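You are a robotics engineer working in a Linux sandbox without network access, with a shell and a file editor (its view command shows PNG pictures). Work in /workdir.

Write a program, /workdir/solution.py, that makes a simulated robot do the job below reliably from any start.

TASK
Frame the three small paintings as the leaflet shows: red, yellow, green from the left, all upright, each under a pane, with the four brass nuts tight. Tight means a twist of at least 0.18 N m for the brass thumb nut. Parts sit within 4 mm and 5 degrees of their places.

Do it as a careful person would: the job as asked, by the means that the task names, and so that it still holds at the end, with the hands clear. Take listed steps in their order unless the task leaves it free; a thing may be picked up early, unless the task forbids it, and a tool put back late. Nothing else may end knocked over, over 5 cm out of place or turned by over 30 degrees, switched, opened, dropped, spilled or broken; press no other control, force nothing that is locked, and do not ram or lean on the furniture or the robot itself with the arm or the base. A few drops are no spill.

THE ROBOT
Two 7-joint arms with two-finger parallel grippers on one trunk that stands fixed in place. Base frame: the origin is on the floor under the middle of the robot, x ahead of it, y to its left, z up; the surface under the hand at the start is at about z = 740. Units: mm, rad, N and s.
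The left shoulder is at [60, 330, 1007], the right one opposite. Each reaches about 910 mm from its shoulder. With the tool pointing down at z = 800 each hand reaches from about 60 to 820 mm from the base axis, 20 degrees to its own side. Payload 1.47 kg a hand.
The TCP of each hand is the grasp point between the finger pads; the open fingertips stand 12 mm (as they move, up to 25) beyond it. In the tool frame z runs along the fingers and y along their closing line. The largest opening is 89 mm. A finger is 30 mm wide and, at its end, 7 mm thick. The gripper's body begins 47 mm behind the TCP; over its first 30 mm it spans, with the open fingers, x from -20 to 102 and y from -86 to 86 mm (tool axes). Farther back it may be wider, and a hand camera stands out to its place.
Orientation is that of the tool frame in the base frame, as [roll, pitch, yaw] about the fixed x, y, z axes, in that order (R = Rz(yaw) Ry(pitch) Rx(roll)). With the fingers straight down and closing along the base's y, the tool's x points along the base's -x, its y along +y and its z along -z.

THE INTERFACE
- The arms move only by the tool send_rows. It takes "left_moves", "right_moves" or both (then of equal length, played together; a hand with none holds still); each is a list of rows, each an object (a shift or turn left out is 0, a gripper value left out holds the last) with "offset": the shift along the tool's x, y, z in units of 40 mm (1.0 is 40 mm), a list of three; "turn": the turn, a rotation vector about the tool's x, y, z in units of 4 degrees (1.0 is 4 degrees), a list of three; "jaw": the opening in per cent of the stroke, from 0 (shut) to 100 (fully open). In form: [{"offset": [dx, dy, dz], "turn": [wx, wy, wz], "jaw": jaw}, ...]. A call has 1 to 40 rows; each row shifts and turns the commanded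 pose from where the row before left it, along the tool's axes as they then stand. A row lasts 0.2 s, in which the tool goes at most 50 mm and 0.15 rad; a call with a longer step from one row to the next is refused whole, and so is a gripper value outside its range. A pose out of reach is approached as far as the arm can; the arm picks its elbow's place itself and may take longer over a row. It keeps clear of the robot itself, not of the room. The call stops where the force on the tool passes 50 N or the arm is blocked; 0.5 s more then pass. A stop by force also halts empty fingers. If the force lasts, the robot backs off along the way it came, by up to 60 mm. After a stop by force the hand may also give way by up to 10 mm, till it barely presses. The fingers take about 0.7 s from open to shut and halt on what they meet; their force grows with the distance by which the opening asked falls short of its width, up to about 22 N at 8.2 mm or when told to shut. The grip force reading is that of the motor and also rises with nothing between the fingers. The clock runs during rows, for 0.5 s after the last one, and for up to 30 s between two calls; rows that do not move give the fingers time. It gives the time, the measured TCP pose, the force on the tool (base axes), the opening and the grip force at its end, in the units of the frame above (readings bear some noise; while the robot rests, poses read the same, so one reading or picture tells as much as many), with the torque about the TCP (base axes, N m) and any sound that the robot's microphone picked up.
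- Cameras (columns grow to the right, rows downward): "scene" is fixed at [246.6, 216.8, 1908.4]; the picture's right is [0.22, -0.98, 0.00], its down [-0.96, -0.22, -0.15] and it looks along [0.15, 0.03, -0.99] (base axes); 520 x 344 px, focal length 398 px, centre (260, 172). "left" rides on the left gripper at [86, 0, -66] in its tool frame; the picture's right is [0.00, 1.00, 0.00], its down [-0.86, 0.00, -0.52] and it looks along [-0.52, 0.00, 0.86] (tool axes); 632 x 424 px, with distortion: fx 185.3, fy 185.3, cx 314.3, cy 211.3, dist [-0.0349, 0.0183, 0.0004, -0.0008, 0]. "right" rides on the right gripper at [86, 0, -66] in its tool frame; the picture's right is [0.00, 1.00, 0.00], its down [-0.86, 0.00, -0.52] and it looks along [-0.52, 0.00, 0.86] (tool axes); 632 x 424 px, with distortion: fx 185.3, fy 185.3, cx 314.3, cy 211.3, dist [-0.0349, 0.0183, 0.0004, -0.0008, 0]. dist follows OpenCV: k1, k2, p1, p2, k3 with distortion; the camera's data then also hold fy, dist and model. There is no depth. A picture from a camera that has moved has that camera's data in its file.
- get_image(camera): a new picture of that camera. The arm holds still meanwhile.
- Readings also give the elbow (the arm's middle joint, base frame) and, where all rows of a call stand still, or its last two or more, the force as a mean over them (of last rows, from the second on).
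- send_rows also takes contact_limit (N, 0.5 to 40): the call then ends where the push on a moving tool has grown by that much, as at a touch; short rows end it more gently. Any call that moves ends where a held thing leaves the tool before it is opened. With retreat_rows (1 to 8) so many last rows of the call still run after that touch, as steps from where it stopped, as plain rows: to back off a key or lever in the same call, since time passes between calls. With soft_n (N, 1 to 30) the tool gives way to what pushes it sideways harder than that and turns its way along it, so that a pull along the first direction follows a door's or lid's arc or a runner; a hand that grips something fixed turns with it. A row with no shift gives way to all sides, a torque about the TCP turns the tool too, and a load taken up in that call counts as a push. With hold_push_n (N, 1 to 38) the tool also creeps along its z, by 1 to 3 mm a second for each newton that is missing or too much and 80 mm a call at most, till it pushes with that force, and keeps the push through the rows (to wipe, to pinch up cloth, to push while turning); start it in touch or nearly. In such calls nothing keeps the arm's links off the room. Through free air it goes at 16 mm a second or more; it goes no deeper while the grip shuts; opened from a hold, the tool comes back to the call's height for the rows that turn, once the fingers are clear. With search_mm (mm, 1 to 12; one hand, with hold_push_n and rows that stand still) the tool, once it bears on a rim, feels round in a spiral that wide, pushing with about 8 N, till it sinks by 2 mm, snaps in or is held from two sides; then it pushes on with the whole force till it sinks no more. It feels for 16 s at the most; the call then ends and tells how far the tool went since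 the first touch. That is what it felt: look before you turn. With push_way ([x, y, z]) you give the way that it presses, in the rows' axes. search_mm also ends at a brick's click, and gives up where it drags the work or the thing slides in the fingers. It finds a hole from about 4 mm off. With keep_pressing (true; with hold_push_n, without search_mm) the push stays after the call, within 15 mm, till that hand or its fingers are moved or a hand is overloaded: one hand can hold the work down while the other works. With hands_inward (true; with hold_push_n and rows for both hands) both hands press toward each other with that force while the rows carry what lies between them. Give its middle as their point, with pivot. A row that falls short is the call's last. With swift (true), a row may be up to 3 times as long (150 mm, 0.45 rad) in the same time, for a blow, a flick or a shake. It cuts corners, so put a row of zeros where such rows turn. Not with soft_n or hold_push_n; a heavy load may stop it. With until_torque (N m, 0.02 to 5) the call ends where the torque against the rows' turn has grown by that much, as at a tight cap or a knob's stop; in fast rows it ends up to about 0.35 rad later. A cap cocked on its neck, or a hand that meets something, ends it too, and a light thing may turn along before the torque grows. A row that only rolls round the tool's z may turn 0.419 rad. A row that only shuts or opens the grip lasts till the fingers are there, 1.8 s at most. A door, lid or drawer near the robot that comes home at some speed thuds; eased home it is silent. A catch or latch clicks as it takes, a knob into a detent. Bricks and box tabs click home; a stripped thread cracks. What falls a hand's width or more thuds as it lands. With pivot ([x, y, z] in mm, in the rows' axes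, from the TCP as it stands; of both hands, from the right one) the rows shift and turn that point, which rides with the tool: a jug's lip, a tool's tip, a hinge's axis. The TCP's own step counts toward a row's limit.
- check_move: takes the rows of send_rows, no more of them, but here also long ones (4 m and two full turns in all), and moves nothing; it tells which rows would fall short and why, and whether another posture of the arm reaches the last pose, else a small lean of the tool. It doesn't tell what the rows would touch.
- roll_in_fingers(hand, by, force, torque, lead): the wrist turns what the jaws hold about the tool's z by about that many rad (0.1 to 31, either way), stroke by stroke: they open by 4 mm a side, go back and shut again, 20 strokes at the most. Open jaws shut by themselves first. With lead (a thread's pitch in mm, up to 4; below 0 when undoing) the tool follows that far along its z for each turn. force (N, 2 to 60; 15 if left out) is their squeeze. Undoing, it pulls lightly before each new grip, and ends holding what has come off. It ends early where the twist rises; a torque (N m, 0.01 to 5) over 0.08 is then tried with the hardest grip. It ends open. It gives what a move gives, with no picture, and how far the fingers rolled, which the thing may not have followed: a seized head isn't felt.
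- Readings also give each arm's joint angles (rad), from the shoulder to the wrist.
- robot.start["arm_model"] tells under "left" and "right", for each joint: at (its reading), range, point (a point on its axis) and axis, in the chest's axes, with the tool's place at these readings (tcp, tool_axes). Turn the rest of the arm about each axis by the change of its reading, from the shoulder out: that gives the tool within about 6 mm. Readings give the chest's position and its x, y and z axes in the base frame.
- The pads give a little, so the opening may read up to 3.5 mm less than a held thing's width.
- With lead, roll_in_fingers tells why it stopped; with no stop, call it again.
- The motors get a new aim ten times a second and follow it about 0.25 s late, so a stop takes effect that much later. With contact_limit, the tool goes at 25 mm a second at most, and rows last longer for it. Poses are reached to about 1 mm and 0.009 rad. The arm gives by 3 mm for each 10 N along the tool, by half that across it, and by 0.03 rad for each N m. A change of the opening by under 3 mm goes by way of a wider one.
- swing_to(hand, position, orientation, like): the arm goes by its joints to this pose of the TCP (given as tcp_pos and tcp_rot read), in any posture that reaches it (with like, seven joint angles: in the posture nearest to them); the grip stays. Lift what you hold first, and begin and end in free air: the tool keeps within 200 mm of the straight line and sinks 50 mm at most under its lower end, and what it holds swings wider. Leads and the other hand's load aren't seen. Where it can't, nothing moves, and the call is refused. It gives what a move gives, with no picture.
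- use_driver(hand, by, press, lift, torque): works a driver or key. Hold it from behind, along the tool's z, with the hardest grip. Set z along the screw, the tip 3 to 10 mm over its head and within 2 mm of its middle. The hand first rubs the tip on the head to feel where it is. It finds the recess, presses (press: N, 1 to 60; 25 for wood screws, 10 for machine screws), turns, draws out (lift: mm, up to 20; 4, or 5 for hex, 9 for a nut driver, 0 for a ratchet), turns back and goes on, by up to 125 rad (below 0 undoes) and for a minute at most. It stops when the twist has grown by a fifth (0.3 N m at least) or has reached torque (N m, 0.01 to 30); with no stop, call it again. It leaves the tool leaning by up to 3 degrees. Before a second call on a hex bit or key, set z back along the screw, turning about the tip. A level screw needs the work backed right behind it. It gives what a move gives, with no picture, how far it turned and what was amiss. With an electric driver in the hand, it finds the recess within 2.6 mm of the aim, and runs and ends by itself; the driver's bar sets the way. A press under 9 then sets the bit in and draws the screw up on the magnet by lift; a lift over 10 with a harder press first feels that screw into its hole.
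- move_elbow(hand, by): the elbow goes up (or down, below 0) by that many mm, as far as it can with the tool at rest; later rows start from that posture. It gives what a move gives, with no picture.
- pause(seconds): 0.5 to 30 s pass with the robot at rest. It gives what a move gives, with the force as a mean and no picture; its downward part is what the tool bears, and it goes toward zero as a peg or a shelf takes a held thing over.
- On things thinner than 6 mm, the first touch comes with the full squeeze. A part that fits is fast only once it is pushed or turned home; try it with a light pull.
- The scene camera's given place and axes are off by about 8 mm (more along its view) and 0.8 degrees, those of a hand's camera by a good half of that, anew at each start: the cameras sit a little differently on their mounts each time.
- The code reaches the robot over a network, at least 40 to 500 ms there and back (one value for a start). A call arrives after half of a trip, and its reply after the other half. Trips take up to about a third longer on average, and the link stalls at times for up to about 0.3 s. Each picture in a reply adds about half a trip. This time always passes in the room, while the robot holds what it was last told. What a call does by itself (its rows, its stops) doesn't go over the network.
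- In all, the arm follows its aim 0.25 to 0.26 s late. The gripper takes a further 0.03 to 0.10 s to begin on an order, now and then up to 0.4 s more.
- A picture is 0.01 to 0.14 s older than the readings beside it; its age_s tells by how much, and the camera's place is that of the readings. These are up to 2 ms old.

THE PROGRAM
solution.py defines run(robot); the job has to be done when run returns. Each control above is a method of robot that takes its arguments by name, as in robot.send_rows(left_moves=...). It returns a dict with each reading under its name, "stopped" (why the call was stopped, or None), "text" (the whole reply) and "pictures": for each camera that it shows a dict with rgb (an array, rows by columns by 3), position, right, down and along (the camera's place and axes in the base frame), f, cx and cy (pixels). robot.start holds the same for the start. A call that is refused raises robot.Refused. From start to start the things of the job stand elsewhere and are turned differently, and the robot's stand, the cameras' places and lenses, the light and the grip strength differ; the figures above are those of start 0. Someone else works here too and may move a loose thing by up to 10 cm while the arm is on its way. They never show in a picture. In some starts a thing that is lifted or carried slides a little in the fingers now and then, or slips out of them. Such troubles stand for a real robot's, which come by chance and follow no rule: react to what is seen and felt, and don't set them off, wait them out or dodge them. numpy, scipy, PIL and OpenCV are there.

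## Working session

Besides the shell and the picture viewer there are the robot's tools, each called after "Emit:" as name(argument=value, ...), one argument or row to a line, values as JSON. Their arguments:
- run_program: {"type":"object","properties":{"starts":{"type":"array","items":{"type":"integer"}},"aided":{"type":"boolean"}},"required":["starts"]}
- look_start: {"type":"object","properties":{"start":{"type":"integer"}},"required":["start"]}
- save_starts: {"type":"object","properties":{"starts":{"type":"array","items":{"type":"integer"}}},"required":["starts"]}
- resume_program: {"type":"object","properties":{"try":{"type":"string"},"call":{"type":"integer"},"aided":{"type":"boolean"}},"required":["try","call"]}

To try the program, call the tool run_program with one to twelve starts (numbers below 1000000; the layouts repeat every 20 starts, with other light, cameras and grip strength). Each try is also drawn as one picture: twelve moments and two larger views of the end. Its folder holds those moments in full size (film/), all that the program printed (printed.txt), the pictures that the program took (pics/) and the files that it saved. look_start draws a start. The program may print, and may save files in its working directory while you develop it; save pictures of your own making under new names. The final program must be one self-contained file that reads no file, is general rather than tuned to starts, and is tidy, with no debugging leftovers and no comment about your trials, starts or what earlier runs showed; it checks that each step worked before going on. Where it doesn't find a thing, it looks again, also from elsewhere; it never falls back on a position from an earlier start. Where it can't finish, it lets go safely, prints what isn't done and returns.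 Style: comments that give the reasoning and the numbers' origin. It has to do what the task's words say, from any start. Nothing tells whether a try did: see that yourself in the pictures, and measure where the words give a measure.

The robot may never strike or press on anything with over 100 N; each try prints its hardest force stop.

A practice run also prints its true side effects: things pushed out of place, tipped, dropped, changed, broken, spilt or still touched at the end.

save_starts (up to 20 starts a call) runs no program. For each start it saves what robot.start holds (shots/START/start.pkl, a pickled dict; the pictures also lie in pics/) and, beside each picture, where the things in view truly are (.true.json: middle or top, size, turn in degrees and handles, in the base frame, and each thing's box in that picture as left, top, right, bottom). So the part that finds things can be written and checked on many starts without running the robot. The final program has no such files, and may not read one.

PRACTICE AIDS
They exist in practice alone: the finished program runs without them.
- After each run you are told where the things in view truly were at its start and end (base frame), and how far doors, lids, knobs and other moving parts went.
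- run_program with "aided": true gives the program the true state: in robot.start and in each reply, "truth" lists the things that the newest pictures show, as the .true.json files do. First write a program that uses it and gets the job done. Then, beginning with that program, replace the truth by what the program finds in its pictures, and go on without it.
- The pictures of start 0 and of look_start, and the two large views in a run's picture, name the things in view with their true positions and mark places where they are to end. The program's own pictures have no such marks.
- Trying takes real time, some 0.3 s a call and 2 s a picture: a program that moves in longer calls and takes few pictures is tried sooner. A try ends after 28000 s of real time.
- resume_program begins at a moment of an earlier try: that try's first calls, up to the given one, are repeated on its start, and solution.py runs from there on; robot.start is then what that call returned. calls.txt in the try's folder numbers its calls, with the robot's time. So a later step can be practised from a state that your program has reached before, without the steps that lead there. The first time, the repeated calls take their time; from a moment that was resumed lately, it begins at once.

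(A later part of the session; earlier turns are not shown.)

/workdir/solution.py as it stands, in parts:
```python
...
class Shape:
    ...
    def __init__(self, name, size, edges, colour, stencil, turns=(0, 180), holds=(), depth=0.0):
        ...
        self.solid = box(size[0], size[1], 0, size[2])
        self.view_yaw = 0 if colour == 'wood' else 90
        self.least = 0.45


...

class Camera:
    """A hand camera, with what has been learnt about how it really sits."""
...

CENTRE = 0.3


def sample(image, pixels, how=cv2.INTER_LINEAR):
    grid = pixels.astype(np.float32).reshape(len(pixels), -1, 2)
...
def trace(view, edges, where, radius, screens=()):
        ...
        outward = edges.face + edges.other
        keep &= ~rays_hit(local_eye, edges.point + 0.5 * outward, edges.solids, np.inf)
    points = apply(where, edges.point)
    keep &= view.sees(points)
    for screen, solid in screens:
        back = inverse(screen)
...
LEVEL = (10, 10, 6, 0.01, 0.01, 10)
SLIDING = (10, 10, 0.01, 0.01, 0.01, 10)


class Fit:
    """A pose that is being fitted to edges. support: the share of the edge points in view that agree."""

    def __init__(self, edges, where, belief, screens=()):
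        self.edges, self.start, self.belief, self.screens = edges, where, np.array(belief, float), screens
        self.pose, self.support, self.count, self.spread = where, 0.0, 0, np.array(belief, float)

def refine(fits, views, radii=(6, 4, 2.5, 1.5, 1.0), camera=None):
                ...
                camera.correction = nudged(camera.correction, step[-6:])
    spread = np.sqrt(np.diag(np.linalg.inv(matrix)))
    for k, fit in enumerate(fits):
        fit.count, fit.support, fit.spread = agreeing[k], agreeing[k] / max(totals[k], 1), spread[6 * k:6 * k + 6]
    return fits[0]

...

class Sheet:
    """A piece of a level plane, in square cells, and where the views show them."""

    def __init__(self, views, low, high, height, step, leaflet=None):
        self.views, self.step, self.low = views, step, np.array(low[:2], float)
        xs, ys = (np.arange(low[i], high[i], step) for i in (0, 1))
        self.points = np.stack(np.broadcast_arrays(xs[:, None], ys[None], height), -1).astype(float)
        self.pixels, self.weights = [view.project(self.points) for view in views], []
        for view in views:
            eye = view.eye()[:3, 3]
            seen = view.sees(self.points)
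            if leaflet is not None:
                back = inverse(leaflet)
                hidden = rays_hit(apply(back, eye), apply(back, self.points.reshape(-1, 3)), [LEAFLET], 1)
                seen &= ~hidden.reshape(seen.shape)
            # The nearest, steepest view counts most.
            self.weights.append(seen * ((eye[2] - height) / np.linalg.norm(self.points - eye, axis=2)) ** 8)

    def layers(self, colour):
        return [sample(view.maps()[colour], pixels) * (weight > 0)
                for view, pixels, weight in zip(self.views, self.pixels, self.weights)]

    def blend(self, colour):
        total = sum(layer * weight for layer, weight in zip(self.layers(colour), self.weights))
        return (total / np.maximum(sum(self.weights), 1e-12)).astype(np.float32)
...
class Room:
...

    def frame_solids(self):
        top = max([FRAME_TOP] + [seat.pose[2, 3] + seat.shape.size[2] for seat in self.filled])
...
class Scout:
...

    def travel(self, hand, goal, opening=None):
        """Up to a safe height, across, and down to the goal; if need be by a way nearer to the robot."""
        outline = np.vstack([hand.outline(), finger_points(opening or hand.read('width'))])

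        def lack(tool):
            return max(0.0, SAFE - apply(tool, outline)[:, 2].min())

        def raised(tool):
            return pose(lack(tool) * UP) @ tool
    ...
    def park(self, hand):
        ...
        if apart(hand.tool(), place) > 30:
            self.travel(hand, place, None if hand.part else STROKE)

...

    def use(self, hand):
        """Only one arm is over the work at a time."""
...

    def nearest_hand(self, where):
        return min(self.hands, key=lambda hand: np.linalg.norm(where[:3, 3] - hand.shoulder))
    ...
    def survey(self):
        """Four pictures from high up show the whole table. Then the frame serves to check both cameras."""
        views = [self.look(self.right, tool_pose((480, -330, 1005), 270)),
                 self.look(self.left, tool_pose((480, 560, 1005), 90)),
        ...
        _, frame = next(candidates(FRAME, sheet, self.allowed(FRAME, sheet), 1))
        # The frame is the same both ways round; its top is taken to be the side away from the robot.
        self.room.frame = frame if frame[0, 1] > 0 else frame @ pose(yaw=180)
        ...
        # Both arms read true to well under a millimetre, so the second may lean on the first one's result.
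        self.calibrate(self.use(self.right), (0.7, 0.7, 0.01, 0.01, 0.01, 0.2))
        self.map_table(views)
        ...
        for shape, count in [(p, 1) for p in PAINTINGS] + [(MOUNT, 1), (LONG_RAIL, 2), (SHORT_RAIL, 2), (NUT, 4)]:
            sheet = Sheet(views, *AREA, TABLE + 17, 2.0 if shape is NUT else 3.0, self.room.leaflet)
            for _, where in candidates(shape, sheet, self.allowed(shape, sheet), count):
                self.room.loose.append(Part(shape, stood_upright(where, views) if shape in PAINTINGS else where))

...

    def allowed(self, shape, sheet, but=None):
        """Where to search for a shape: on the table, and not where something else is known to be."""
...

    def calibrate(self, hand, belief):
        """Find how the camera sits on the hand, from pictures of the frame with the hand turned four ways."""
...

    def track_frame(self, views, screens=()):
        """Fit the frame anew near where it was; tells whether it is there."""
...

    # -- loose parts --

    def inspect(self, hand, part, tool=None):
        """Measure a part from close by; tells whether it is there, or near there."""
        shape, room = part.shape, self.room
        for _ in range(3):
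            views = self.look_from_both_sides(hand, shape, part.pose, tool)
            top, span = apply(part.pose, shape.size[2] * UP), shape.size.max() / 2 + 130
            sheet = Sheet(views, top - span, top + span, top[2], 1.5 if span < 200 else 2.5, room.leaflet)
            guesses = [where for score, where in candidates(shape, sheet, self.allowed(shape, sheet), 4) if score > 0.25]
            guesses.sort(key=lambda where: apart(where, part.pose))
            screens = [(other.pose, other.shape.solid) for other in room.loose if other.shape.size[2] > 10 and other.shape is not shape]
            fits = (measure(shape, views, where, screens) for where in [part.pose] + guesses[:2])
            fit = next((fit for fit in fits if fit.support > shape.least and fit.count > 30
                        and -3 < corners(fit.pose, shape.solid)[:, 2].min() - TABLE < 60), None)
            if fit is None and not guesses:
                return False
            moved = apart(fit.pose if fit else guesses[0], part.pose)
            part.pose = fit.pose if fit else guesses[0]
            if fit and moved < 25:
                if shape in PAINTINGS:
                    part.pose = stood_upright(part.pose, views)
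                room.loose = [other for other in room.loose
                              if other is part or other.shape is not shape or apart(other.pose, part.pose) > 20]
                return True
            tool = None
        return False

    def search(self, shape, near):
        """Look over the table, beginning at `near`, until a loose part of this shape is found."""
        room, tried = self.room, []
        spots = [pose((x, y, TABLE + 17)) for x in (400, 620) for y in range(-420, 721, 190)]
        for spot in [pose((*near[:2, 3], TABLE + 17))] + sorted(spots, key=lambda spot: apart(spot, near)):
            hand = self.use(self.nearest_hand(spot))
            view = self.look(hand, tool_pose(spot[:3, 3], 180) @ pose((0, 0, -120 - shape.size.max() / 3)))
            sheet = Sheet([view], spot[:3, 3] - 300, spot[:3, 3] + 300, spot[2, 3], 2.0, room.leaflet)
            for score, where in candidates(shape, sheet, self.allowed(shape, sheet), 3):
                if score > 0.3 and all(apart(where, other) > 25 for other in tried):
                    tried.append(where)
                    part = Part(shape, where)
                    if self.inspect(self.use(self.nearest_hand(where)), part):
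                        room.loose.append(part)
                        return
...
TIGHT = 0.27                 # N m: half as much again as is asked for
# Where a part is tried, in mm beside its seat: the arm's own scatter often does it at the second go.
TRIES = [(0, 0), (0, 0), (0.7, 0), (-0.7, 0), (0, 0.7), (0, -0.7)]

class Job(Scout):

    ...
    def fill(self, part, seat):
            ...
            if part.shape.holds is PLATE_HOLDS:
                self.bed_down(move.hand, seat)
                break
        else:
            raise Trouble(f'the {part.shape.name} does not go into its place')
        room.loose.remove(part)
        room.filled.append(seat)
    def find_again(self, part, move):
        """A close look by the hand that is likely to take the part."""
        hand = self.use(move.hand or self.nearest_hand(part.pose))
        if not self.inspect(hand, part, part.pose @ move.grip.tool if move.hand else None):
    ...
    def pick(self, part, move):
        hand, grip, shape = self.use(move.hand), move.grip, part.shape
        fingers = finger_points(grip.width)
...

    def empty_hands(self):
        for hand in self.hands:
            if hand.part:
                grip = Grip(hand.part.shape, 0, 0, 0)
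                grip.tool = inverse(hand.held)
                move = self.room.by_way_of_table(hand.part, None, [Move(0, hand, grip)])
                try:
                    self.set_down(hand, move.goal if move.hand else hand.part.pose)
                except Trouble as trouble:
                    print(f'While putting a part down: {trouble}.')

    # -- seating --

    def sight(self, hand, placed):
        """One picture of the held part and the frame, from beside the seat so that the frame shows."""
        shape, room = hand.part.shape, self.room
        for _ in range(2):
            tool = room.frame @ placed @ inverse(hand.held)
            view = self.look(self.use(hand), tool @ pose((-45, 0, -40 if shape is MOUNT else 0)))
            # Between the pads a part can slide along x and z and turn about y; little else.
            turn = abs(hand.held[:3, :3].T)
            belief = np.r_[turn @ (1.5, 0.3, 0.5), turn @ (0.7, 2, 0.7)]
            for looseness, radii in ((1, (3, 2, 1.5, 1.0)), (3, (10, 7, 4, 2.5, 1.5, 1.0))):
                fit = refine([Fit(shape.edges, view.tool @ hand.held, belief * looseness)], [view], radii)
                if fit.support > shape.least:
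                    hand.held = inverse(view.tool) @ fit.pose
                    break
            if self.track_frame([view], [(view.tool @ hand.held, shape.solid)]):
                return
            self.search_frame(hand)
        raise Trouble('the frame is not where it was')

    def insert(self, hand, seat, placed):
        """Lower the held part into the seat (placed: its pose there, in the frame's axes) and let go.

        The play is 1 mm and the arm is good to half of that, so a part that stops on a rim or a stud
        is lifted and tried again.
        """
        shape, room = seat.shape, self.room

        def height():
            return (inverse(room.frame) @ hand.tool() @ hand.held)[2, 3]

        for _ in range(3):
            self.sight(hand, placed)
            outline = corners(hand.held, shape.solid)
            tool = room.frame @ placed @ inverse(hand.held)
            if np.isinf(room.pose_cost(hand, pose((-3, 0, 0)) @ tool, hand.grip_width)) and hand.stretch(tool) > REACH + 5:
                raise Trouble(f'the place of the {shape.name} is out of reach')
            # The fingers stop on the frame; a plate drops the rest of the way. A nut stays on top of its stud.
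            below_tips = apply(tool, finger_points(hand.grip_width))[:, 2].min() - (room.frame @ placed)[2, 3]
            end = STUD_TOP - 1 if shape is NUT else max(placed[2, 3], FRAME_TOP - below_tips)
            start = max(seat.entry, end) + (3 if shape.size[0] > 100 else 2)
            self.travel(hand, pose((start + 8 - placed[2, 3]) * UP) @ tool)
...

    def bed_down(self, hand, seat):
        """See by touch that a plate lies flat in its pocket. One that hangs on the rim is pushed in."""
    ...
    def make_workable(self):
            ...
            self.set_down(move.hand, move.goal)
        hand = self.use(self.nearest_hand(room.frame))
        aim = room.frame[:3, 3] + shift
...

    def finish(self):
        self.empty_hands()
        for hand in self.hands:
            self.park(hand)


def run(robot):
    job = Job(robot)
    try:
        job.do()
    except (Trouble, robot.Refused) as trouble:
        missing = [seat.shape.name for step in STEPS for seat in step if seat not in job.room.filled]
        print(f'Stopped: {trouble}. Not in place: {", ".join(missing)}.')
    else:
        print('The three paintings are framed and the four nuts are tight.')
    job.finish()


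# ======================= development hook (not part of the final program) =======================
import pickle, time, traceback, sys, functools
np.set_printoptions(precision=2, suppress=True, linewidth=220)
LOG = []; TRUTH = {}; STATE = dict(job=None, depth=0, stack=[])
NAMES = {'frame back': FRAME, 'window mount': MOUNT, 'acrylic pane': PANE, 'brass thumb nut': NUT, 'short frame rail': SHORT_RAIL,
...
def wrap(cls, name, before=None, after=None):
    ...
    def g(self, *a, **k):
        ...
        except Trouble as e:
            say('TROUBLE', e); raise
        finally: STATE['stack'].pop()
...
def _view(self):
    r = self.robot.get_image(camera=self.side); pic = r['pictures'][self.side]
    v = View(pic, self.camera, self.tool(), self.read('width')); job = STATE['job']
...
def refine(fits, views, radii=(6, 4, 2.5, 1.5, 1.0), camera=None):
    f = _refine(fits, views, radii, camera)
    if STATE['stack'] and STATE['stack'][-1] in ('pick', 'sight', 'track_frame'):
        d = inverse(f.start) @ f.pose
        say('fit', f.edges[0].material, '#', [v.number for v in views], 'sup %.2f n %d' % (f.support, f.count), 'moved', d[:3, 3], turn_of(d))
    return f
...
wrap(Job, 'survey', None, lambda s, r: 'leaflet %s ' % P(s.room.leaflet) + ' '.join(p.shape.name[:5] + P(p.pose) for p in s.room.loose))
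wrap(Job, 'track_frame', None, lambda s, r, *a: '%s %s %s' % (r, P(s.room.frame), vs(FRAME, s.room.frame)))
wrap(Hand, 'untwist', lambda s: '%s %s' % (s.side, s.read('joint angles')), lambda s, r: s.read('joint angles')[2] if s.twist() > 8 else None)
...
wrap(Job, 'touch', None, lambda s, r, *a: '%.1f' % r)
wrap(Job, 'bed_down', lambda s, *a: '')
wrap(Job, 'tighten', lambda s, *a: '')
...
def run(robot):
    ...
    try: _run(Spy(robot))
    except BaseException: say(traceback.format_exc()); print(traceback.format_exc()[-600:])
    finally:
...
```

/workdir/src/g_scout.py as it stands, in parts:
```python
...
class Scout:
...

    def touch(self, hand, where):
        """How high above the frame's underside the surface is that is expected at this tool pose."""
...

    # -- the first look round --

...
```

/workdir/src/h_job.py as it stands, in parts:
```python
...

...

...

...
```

View /workdir/view/t.png

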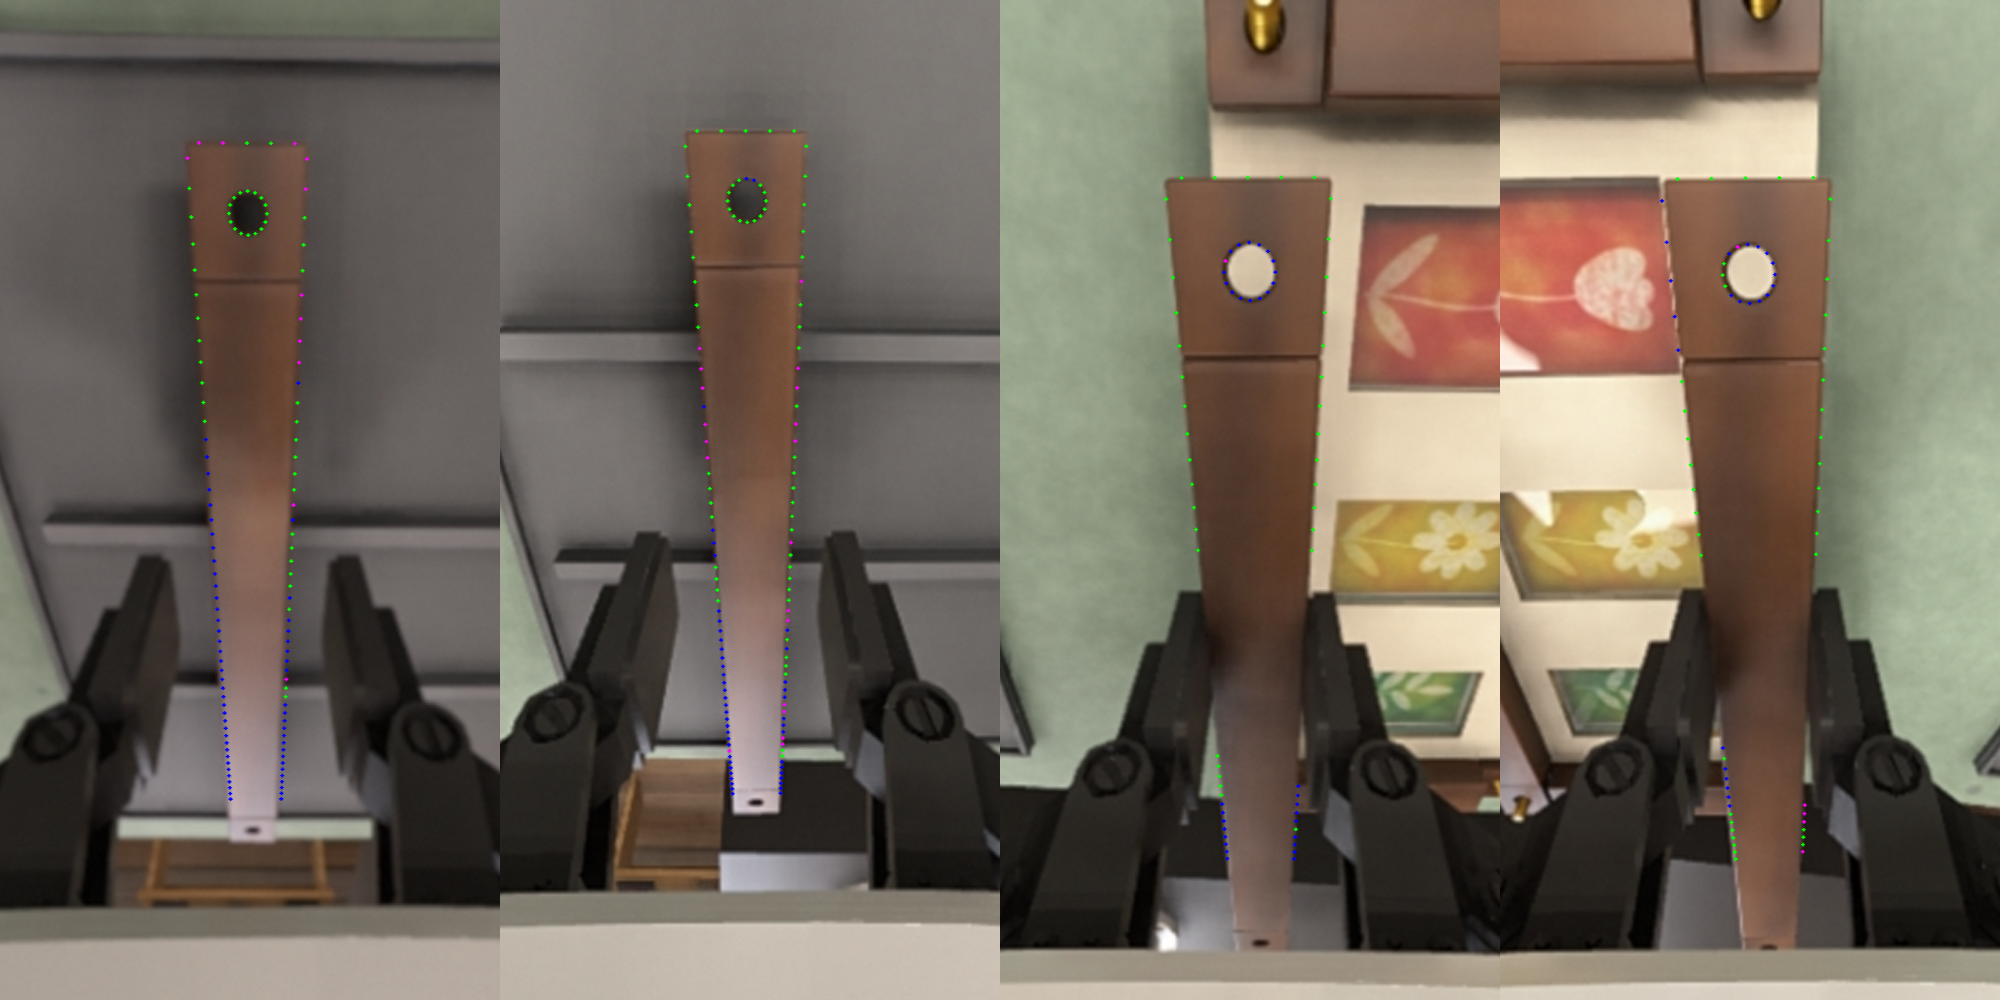

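```bash
cd /workdir; cat > /tmp/e.py <<'E'
exec(open('dev/ed.py').read())
# --- vision
sub(C,"""        keep &= ~rays_hit(local_eye, edges.point + 0.5 * outward, edges.solids, np.inf)
""","""        keep &= ~rays_hit(local_eye, edges.point + 0.5 * outward, edges.solids, np.inf)
    if edges.material == 'wood':
        keep &= sight[:, 2] > 0.5                    # at a glancing angle the varnish shows pale grey
""")
sub(C,"""    \"\"\"A pose that is being fitted to edges. support: the share of the edge points in view that agree.\"\"\"
""","""    \"\"\"A pose that is being fitted to edges.

    seen, count, support   how many edge points are in view, how many of them agree, and the share of those
    \"\"\"
""")
sub(C,"self.pose, self.support, self.count, self.spread = where, 0.0, 0, np.array(belief, float)","self.pose, self.seen, self.count, self.support = where, 0, 0, 0.0")
sub(C,"""    spread = np.sqrt(np.diag(np.linalg.inv(matrix)))
    for k, fit in enumerate(fits):
        fit.count, fit.support, fit.spread = agreeing[k], agreeing[k] / max(totals[k], 1), spread[6 * k:6 * k + 6]
""","""    for fit, seen, count in zip(fits, totals, agreeing):
        fit.seen, fit.count, fit.support = seen, count, count / max(seen, 1)
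""")
sub(C,"""SLIDING = (10, 10, 0.01, 0.01, 0.01, 10)
""","""SLIDING = (10, 10, 0.01, 0.01, 0.01, 10)
SEATED = (1.5, 1.5, 0.5, 0.01, 0.01, 0.5)
""")
sub(C,"""CENTRE = 0.3


""","")
sub(C,"""class Camera:""","""CENTRE = 0.3                 # px by which a picture's middle lies before the one that is given (measured)


class Camera:""")
# --- search
between(D,"class Sheet:","    def layers(",'''class Sheet:
    """A piece of a level plane, in square cells, and where the views show them.

    Left out is what a view shows in front of the leaflet, and beyond the rim of the table.
    """

    def __init__(self, views, low, high, height, step, leaflet=None, rim=None):
        self.views, self.step, self.low = views, step, np.array(low[:2], float)
        xs, ys = (np.arange(low[i], high[i], step) for i in (0, 1))
        self.points = np.stack(np.broadcast_arrays(xs[:, None], ys[None], height), -1).astype(float)
        self.pixels, self.weights = [view.project(self.points) for view in views], []
        for view in views:
            eye = view.eye()[:3, 3]
            seen = view.sees(self.points)
            if leaflet is not None:
                back = inverse(leaflet)
                hidden = rays_hit(apply(back, eye), apply(back, self.points.reshape(-1, 3)), [LEAFLET], 1)
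                seen &= ~hidden.reshape(seen.shape)
            if rim is not None:
                seen &= self.polygon(eye[:2] + (rim - eye[:2]) * (eye[2] - height) / (eye[2] - TABLE))
            # The nearest, steepest view counts most.
            self.weights.append(seen * ((eye[2] - height) / np.linalg.norm(self.points - eye, axis=2)) ** 8)

''')
# --- shapes
sub(B,"""        self.view_yaw = 0 if colour == 'wood' else 90
        self.least = 0.45
""","""        # A rail's edges are best seen from both its long sides, and the others' from both their ends.
        self.view_yaw = 0 if colour == 'wood' else 90
        # The share of the edges that must be found. A chair or the table's edge gives a rail up to a half.
        self.least = 0.6 if colour == 'wood' else 0.45
""")
# --- room
sub(F,"""    def frame_solids(self):""","""    def on_studs(self):
        return [seat for seat in self.filled if seat.pose[2, 3] >= FRAME_TOP]

    def covers(self, but=None):
        \"\"\"The rails and nuts that are in place, as things that stand in a camera's way.\"\"\"
        return [(self.frame @ seat.pose, seat.shape.solid) for seat in self.on_studs()
                if seat is not but and seat.shape is not MOUNT]

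    def bare_edges(self):
        \"\"\"The frame's own edges. In a filled pocket the plate's edge shows better, and would pass for the rim.\"\"\"
        outline, *pockets = FRAME.edges
        return [outline] + [pocket for pocket, seat in zip(pockets, STEPS[0]) if seat not in self.filled]

    def is_built_in(self, shape, where):
        \"\"\"Is what looks like a loose part there one that is in its place already?\"\"\"
        middle = apply(where, [shape.size[2] / 2 * UP])
        return any(clearance(middle, self.frame @ seat.pose, seat.shape.solid) < 2
                   for seat in self.filled if seat.shape.colour == shape.colour)

    def frame_solids(self):""")
# --- scout
sub(G,"""    def travel(self, hand, goal, opening=None):
        \"\"\"Up to a safe height, across, and down to the goal; if need be by a way nearer to the robot.\"\"\"
""","""    def travel(self, hand, goal, opening=None):
        \"\"\"Only one arm is over the work at a time.\"\"\"
        self.park(self.other(hand))
        self.move(hand, goal, opening)

    def move(self, hand, goal, opening):
        \"\"\"Up to a safe height, across, and down to the goal; if need be by a way nearer to the robot.\"\"\"
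""")
sub(G,"self.travel(hand, place, None if hand.part else STROKE)","self.move(hand, place, None if hand.part else STROKE)")
between(G,"    def use(self, hand):","    def nearest_hand","")
between(G,"        views = [self.look(self.right, tool_pose((480, -330","        # The frame is the same both ways","""        views = [self.look(hand, tool_pose((480, y, 1005), yaw)) for hand, y, yaw in (
            (self.right, -330, 270), (self.right, 20, 270), (self.left, 560, 90), (self.left, 200, 90))]
        self.map_table(views)
        _, frame = next(self.likely_places(FRAME, views, AREA, TABLE + FRAME_TOP, 3.0, 1))
""")
sub(G,"self.calibrate(self.use(self.right),","self.calibrate(self.right,")
sub(G,"""            sheet = Sheet(views, *AREA, TABLE + 17, 2.0 if shape is NUT else 3.0, self.room.leaflet)
            for _, where in candidates(shape, sheet, self.allowed(shape, sheet), count):
""","""            for _, where in self.likely_places(shape, views, AREA, TABLE + 17, 2.0 if shape is NUT else 3.0, count):
""")
between(G,"    def allowed(","    def calibrate(",'''    def likely_places(self, shape, views, area, height, step, count):
        """Candidates for a shape: on the table, and not where something else is known to be."""
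        room = self.room
        # A strip of the wooden floor beside the table would pass for a rail.
        sheet = Sheet(views, *area, height, step, room.leaflet, widened(room.rim, 0 if shape.colour == 'wood' else 15))
        allowed = np.ones(sheet.points.shape[:2], bool)
        taken = [(part.pose, part.shape) for part in room.loose if part.shape is not shape]
        taken += [(room.frame @ seat.pose, seat.shape) for seat in room.filled
                  if shape is PANE or seat.shape.colour == shape.colour and shape is not MOUNT]
        for where, other in taken:
            allowed &= ~sheet.polygon(corners(where, other.solid + [[-2], [2]]))
        return candidates(shape, sheet, allowed, count)

''')
between(G,"    def track_frame(","    # -- loose parts --",'''    def track_frame(self, views, screens=(), leeway=0.5):
        """Correct the frame's pose by what is within 2.5 mm of where it should be; tells whether it is there.

        Mount and rails have play, so they only bear witness; the pose comes from the studs and the frame itself.
        """
        room, screens = self.room, list(screens)
        edges = [stud_edges(RAIL_TOP if room.has(SHORT_RAIL) else MOUNT_TOP)]
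        edges += [] if room.has(MOUNT) else room.bare_edges()
        nuts = [(where, solid) for where, solid in room.covers() if solid is NUT.solid]
        own = Fit(edges, room.frame, (leeway, leeway, 0.01, 0.01, 0.01, 0.4 * leeway), screens + nuts)
        fits = [own] + [Fit(seat.shape.edges[:1], room.frame @ seat.pose, SEATED, screens + room.covers(but=seat))
                        for seat in room.on_studs() if seat.shape is not NUT]
        refine(fits, views, (2.5, 2.0, 1.5, 1.0))
        if sum(fit.count - 0.45 * fit.seen for fit in fits) <= 0 or own.count < max(6, 0.3 * own.seen):
            return False
        room.frame = own.pose
        return True

    def locate_frame(self, hand):
        """Measure the frame from two pictures that show all of it."""
        room = self.room
        if hand.part and hand.part.shape.size[0] > 100:      # it would hide too much
            hand = self.other(hand)
        edges, lift = (MOUNT.edges, pose(FRAME_TOP * UP)) if room.has(MOUNT) else (room.bare_edges(), np.eye(4))
        for _ in range(3):
            views = self.look_from_both_sides(hand, FRAME, room.frame)
            rough = refine([Fit(edges, room.frame @ lift, SLIDING, room.covers())], views, (8, 6, 4, 2.5, 1.5, 1.0))
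            if rough.support > 0.45:
                room.frame = rough.pose @ inverse(lift)
                if self.track_frame(views, leeway=2.0):
                    return
            self.search_frame(hand)
        raise Trouble('the frame back is not to be found')

    def search_frame(self, hand):
        """Find the frame roughly after it has been moved, looking from higher up and round about."""
        room = self.room
        shape, height = (MOUNT, MOUNT_TOP) if room.has(MOUNT) else (FRAME, FRAME_TOP)
        for aside in (0, 150, -150, 300, -300):
            centre = apply(room.frame, height * UP) + (0, aside, 0)
            view = self.look(hand, tool_pose(centre, 180) @ pose((-20, 0, -220)))
            score, where = next(self.likely_places(shape, [view], (centre - 330, centre + 330), centre[2], 3.0, 1))
            if score > 0.6:
                yaw = yaw_of(room.frame) + (yaw_of(where) - yaw_of(room.frame) + 90) % 180 - 90
                room.frame = pose((*where[:2, 3], room.frame[2, 3]), yaw)
                return
        raise Trouble('the frame back is not to be found')

''')
between(G,"    def inspect(",None,'''    def inspect(self, hand, part, tool=None):
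        """Measure a part from close by; tells whether it is there, or near there."""
        shape, room = part.shape, self.room
        screens = [(other.pose, other.shape.solid) for other in room.loose
                   if other.shape.size[2] > 10 and other.shape is not shape]

        def credible(fit):
            lowest = corners(fit.pose, shape.solid)[:, 2].min() - TABLE
            return (fit.support > shape.least and fit.count > 30 and -3 < lowest < 60 and lean_of(fit.pose) < 48
                    and not room.is_built_in(shape, fit.pose))

        for _ in range(3):
            views = self.look_from_both_sides(hand, shape, part.pose, tool)
            top, span = apply(part.pose, shape.size[2] * UP), shape.size.max() / 2 + 130
            places = self.likely_places(shape, views, (top - span, top + span), top[2], 1.5 if span < 200 else 2.5, 4)
            guesses = sorted((where for score, where in places if score > 0.25), key=lambda where: apart(where, part.pose))
            fit = next(filter(credible, (measure(shape, views, where, screens) for where in [part.pose] + guesses[:2])), None)
            if fit is None:
                # What lies off the middle of these pictures is worth another look; what lies in it is not.
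                if not guesses or apart(guesses[0], part.pose) < 25:
                    return False
                part.pose = guesses[0]
            else:
                moved, part.pose = apart(fit.pose, part.pose), fit.pose
                if moved < 25:
                    if shape in PAINTINGS:
                        part.pose = stood_upright(part.pose, views)
                    room.loose = [other for other in room.loose
                                  if other is part or other.shape is not shape or apart(other.pose, part.pose) > 20]
                    return True
            tool = None
        return False

    def search(self, shape, near):
        """Look over the table, beginning at `near`, until a loose part of this shape is found."""
        room, tried = self.room, []
        spots = [pose((x, y, TABLE + 17)) for x in (400, 620) for y in range(-420, 721, 190)]
        for spot in [pose((*near[:2, 3], TABLE + 17))] + sorted(spots, key=lambda spot: apart(spot, near)):
            centre = spot[:3, 3]
            view = self.look(self.nearest_hand(spot), tool_pose(centre, 180) @ pose((0, 0, -120 - shape.size.max() / 3)))
            for score, where in self.likely_places(shape, [view], (centre - 300, centre + 300), centre[2], 2.0, 3):
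                if score > 0.3 and all(apart(where, other) > 25 for other in tried):
                    tried.append(where)
                    part = Part(shape, where)
                    if self.inspect(self.nearest_hand(where), part):
                        room.loose.append(part)
                        return
        raise Trouble(f'no {shape.name} is to be found')
''')
# --- job
between(H,"# Where a part is tried","class Job","""# Where a part is tried, in mm beside its seat, with a new look before each round.
# The arm's own scatter often does it at the second go.
ROUNDS = [[(0, 0), (0, 0)], [(0, 0), (0.7, 0), (-0.7, 0)], [(0, 0), (0, 0.7), (0, -0.7)],
          [(0.7, 0.7), (-0.7, -0.7), (0.7, -0.7), (-0.7, 0.7)]]


""")
sub(H,"""                self.bed_down(move.hand, seat)
                break
        else:""","""                self.bed_down(move.hand, seat)
                break
            if self.sits(move.hand, seat):
                break
        else:""")
sub(H,"hand = self.use(move.hand or self.nearest_hand(part.pose))","hand = move.hand or self.nearest_hand(part.pose)")
sub(H,"hand, grip, shape = self.use(move.hand), move.grip, part.shape","hand, grip, shape = move.hand, move.grip, part.shape")
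sub(H,"hand = self.use(self.nearest_hand(room.frame))","hand = self.nearest_hand(room.frame)")
between(H,"    def empty_hands(","    # -- seating --",'''    def empty_hands(self):
        for hand in self.hands * 3:
            if hand.part:
                grip = Grip(hand.part.shape, 0, 0, 0)
                grip.tool = inverse(hand.held)
                move = self.room.by_way_of_table(hand.part, None, [Move(0, hand, grip)])
                try:
                    self.set_down(hand, move.goal if move.hand else hand.part.pose)
                except Trouble as trouble:
                    print(f'While putting a part down: {trouble}.')
        if any(hand.part for hand in self.hands):
            raise Trouble('a part cannot be put down')

''')
between(H,"    def sight(","    def bed_down(",'''    def sight(self, hand, placed):
        """One picture of the held part and the frame, from beside the seat so that the studs show."""
        shape, room = hand.part.shape, self.room
        for _ in range(3):
            tool = room.frame @ placed @ inverse(hand.held)
            if shape.colour == 'wood':
                aside = (-10, 36 * np.sign(apply(inverse(tool), room.frame[:3, 3])[1]), 0)
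            else:
                aside = (-25, 0, -40) if shape is MOUNT else (-45, 0, 0)
            view = self.look(hand, tool @ pose(aside))
            # Between the pads a part can slide along x and z and turn about y; little else.
            turn = abs(hand.held[:3, :3].T)
            belief = np.r_[turn @ (1.5, 0.3, 0.5), turn @ (0.7, 2, 0.7)]
            fit = max((refine([Fit(shape.edges, view.tool @ hand.held, belief * looseness)], [view], radii)
                       for looseness, radii in ((1, (3, 2, 1.5, 1.0)), (3, (10, 7, 4, 2.5, 1.5, 1.0)))),
                      key=lambda fit: fit.support + 0.15 * (fit.belief[0] == belief[0]))
            if fit.support > 0.4:
                hand.held = inverse(view.tool) @ fit.pose
            if self.track_frame([view], [(view.tool @ hand.held, shape.solid)]):
                return
            before = room.frame
            self.locate_frame(hand)
            if apart(before, room.frame) < 3:        # it has not moved: the close view was a poor one
                return
        raise Trouble('the frame keeps moving')

    def insert(self, hand, seat, placed):
        """Lower the held part into the seat (placed: its pose there, in the frame's axes) and let go.

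        The play is 1 mm and the arm is good to half of that, so a part that stops on a rim or a stud
        is lifted and tried again.
        """
        shape, room = seat.shape, self.room

        def height():
            return (inverse(room.frame) @ hand.tool() @ hand.held)[2, 3]

        for tries in ROUNDS:
            if tries is ROUNDS[2]:
                self.locate_frame(hand)
            self.sight(hand, placed)
            outline = corners(hand.held, shape.solid)
            tool = room.frame @ placed @ inverse(hand.held)
            if hand.stretch(tool) > REACH + 8:
                raise Trouble(f'the place of the {shape.name} is out of reach')
            # The fingers stop on the frame; a plate drops the rest of the way. A nut stays on top of its stud.
            below_tips = apply(tool, finger_points(hand.grip_width))[:, 2].min() - (room.frame @ placed)[2, 3]
            end = STUD_TOP - 1 if shape is NUT else max(placed[2, 3], FRAME_TOP - below_tips)
            start = max(seat.entry, end) + (3 if shape.size[0] > 100 else 2)
            self.travel(hand, pose((start + 8 - placed[2, 3]) * UP) @ tool)
            for aside in tries:
                shift = np.r_[aside, start - placed[2, 3]] + 0.3 * seat.lean_to
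                hand.align(room.frame @ pose(shift) @ placed @ inverse(hand.held), outline, 0.45, 1.0)
                hand.feel((end - (4 if shape is NUT else 1.5) - height()) * UP, 2.5)
                if end + 1.5 < height() < seat.entry - 5:
                    # It is on the studs, and rubs on them or on its neighbour.
                    hand.go(pose(room.frame[:3, :3] @ seat.lean_to * 0.7 + UP) @ hand.tool(), rest=0)
                    hand.feel((end - 1.5 - height()) * UP, 7)
                if shape is NUT:
                    if abs(height() - end) < 1.7 and hand.reply['stopped']:
                        return
                elif height() < end + (0.8 if shape.holds is PLATE_HOLDS else 1.7):
                    hand.release()
                    return
                hand.go(pose((start - height()) * UP) @ hand.tool(), step=8.0, rest=0)
        raise Trouble(f'the {shape.name} does not go into its place')

    def sits(self, hand, seat):
        """Has the mount or rail gone down on all its studs? It may have swung in the fingers instead."""
        room = self.room
        views = self.look_from_both_sides(hand, FRAME, room.frame)
        belief = (2, 2, 3, 3 * (seat.shape is MOUNT) + 0.01, 3, 1)
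        fit = refine([Fit(seat.shape.edges[:1], room.frame @ seat.pose, belief, room.covers())], views)
        return fit.support > 0.5 and seat.holds(room.frame, fit.pose)

''')
between(H,"    def finish(self):",None,'''    def finish(self):
        self.empty_hands()
        for hand in self.hands:
            self.park(hand)


def run(robot):
    job = Job(robot)
    try:
        job.do()
        print('The three paintings are framed and the four nuts are tight.')
    except (Trouble, robot.Refused) as trouble:
        missing = [seat.shape.name for step in STEPS for seat in step if seat not in job.room.filled]
        print(f'Stopped: {trouble}. Not in place: {", ".join(missing)}.')
    try:
        job.finish()
    except (Trouble, robot.Refused) as trouble:
        print(f'The hands are not clear of the work: {trouble}.')
''')
# --- hook
sub(K,"('pick', 'sight', 'track_frame'):\n        d = inverse(f.start) @ f.pose\n        say('fit', f.edges[0].material, '#', [v.number for v in views], 'sup %.2f n %d' % (f.support, f.count), 'moved', d[:3, 3], turn_of(d))",
"('pick', 'sight', 'track_frame', 'locate_frame', 'sits'):\n        d = inverse(f.start) @ f.pose\n        say('fit', f.edges[0].material, '#', [v.number for v in views], 'sup %.2f n %d' % (f.support, f.count), 'moved', d[:3, 3], turn_of(d), ' '.join('%d/%d' % (g.count, g.seen) for g in fits[1:]))")
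sub(K,"lambda s, r, *a: '%s %s %s' % (r, P(s.room.frame), vs(FRAME, s.room.frame)))","lambda s, r, *a, **k: '%s %s %s' % (r, P(s.room.frame), vs(FRAME, s.room.frame)))")
sub(K,"wrap(Job, 'bed_down'","wrap(Job, 'sits', None, lambda s, r, *a: r)\nwrap(Job, 'bed_down'")
sub(K,"""    r = self.robot.get_image(camera=self.side); pic""","""    if self.reply['clock'] > LIMIT or STATE['troubles'] > TROUBLES: raise KeyboardInterrupt('dev limit')
    r = self.robot.get_image(camera=self.side); pic""")
sub(K,"STATE = dict(job=None, depth=0, stack=[])","STATE = dict(job=None, depth=0, stack=[], troubles=0); LIMIT = 2100; TROUBLES = 4")
sub(K,"""            say('TROUBLE', e); raise""","""            if not hasattr(e, 'told'): e.told = say('TROUBLE', e); STATE['troubles'] += 1
            raise""")
sub(K,"except BaseException: say(traceback.format_exc()); print(traceback.format_exc()[-600:])","except BaseException: say(traceback.format_exc()); print(traceback.format_exc()[-300:])")
E
python /tmp/e.py; grep -n "use(\|allowed\|spread" src/*.py; python dev/build.py; python -m pyflakes solution.py 2>&1 | head
cat > dev/v3.py <<'E'
exec(open('dev/lg.py').read())
# survey candidates from logged survey views
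class R: start={'chest position':[0,0,1007]}
for s in map(int,sys.argv[2:]):
    L,cams=log_of(sys.argv[1],s); V=[L[n]['view'] for n in (1,2,3,4)]
    T={ (t['name'],tuple(t['centre'])):t for n in (1,2,3,4) for t in L[n]['truth']}.values()
    j=Job(R); j.map_table(V); j.room.frame=L[14]['frame']; j.room.leaflet=L[14]['leaflet']; out=[]
    for shape, count in [(p, 1) for p in PAINTINGS] + [(MOUNT, 1), (LONG_RAIL, 2), (SHORT_RAIL, 2), (NUT, 4)]:
        c=list(j.likely_places(shape,V,AREA,TABLE+17,2. if shape is NUT else 3.,count+1))
        for sc,w in c[:count]: j.room.loose.append(Part(shape,w))
        out.append(shape.name[:5]+' '+' '.join('%.2f/%d'%(sc,min(np.hypot(*(w[:2,3]-t['centre'][:2])) for t in T if SH.get(t['name']) is shape)) for sc,w in c))
    print(s,' | '.join(out))
E
python dev/v3.py 016 0 4 9 18
```

```text
src/d_search.py:91:def candidates(shape, sheet, allowed, count):
src/d_search.py:98:    score, yaw = sheet.match([layer * allowed for layer in layers], shape.stencil, reach + 24, yaws)
src/g_scout.py:162:        allowed = np.ones(sheet.points.shape[:2], bool)
src/g_scout.py:167:            allowed &= ~sheet.polygon(corners(where, other.solid + [[-2], [2]]))
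src/g_scout.py:168:        return candidates(shape, sheet, allowed, count)
python3.13: No module named pyflakes
0 red p 0.71/1 0.06/203 | yello 0.61/2 0.15/227 | green 0.65/1 0.09/47 | windo 0.99/1 0.22/243 | long  0.98/5 0.95/8 0.48/545 | short 0.97/4 0.90/3 0.54/210 | nut 0.96/4 0.95/2 0.94/5 0.94/3 0.19/26
4 red p 0.65/1 0.10/169 | yello 0.57/1 0.17/169 | green 0.60/1 0.08/48 | windo 1.00/0 0.20/241 | long  0.94/2 0.93/20 0.48/540 | short 0.93/0 0.93/5 0.52/200 | nut 0.96/3 0.94/4 0.93/2 0.89/5 0.41/26
9 red p 0.64/2 0.09/92 | yello 0.62/1 0.15/210 | green 0.66/2 0.10/47 | windo 1.00/0 0.22/332 | long  0.97/1 0.84/1 0.52/699 | short 0.98/3 0.94/4 0.46/224 | nut 0.95/2 0.94/5 0.92/1 0.88/5 0.34/25
18 red p 0.68/2 0.10/209 | yello 0.63/2 0.19/107 | green 0.65/3 0.08/46 | windo 0.99/2 0.22/350 | long  0.96/2 0.86/3 0.48/910 | short 0.96/3 0.90/2 0.48/164 | nut 0.97/3 0.96/3 0.96/4 0.95/2 0.48/23
```

```bash
cd /workdir; cat > /tmp/e.py <<'E'
exec(open('dev/ed.py').read())
between(G,"    def search(",None,'''    def search(self, shape, near):
        """Look over the table, beginning at `near`, until a loose part of this shape is found."""
        room, tried, doubtful = self.room, [], []

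        def found(where):
            if any(apart(where, other) < 25 for other in tried):
                return False
            tried.append(where)
            part = Part(shape, where)
            if self.inspect(self.nearest_hand(where), part):
                room.loose.append(part)
            return part in room.loose

        spots = [pose((x, y, TABLE + 17)) for x in (400, 620) for y in range(-420, 721, 190)]
        for spot in [pose((*near[:2, 3], TABLE + 17))] + sorted(spots, key=lambda spot: apart(spot, near)):
            centre = spot[:3, 3]
            view = self.look(self.nearest_hand(spot), tool_pose(centre, 180) @ pose((0, 0, -120 - shape.size.max() / 3)))
            for score, where in self.likely_places(shape, [view], (centre - 300, centre + 300), centre[2], 2.0, 3):
                # Half of a rail's stencil fits on many things.
                if score > (0.6 if shape.colour == 'wood' else 0.3) and found(where):
                    return
                doubtful.append((score, where))
        if not any(found(where) for _, where in sorted(doubtful, key=lambda item: -item[0])[:10]):
            raise Trouble(f'no {shape.name} is to be found')
''')
between(G,"    def touch(","    # -- the first look round",'''    def touch(self, hand, where, headroom=7):
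        """How high above the frame's underside the surface is that is expected at this tool pose."""
        opening = 14
        self.travel(hand, pose((fingertip(opening) + headroom + 7) * UP) @ where, opening)
        hand.align(pose((fingertip(opening) + headroom) * UP) @ where, [(0, 0, 0)], 2.0, 2.0)
        hand.feel(-(headroom + 7) * UP, 3)
        return hand.tips() - self.room.frame[2, 3]

''')
between(H,"    def tighten(","    # -- moving the frame",'''    def tighten(self, hand, seat):
        """Run the nut between the fingers down its stud, 7 turns of 1 mm pitch, and feel that it is down."""
        room, grip = self.room, inverse(self.room.frame) @ hand.tool()
        if hand.part:
            hand.part.pose, hand.part = hand.tool() @ hand.held, None
        for _ in range(3):
            for _ in range(4):           # a call turns it for a minute, which is about three turns
                hand.reply = self.robot.roll_in_fingers(hand=hand.side, by=25.0, lead=1.0, torque=TIGHT)
                if hand.reply['stopped']:
                    break
            tight = 'torque asked for' in (hand.reply['stopped'] or '')
            top = tool_pose(seat.pose[:3, 3] + NUT.size[2] * UP, yaw_of(grip @ DOWN))
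            excess = self.touch(hand, room.frame @ top, headroom=12) - top[2, 3]
            if excess < -3:
                raise Trouble('the nut is not on its stud')
            if tight and excess < 1.8:
                return
            self.reach_round_nut(hand, pose(excess * UP) @ top)
            if tight:                    # it has bound on its way down: a turn back frees it
                hand.reply = self.robot.roll_in_fingers(hand=hand.side, by=-min(6.3, 6.3 * (6 - excess)), lead=-1.0)
        raise Trouble('the nut does not run down its stud')

    def reach_round_nut(self, hand, top):
        """Open fingers round a nut on its stud; top is the tool's pose on the nut's top, in the frame's axes."""
        width = NUT.size[0]
        goal = self.room.frame @ pose((fingertip(width) - NUT.depth) * UP) @ top
        self.travel(hand, pose((NUT.depth + 12) * UP) @ goal, width + 14)
        hand.align(pose((NUT.depth + 2) * UP) @ goal, finger_points(width), 0.9, 1.0)
        hand.feel(goal[:3, 3] - hand.tool()[:3, 3], 4)
        hand.align(goal, finger_points(width), 0.6, 1.0)

    def go_round_again(self):
        """The stack settles as its four corners are drawn down, so each nut is tried once more."""
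        room = self.room
        self.locate_frame(self.nearest_hand(room.frame))
        for seat in STEPS[-1]:
            move = cheapest(room.seat_costs(seat, room.frame))
            tool = inverse(room.frame) @ move.goal @ move.grip.tool
            self.reach_round_nut(move.hand, tool_pose(seat.pose[:3, 3] + NUT.size[2] * UP, yaw_of(tool @ DOWN)))
            self.tighten(move.hand, seat)

''')
sub(H,"""                    self.empty_hands()

    def choose""","""                    self.empty_hands()
        self.go_round_again()

    def choose""")
E
python /tmp/e.py; python dev/build.py
```

```text
(no output)
```

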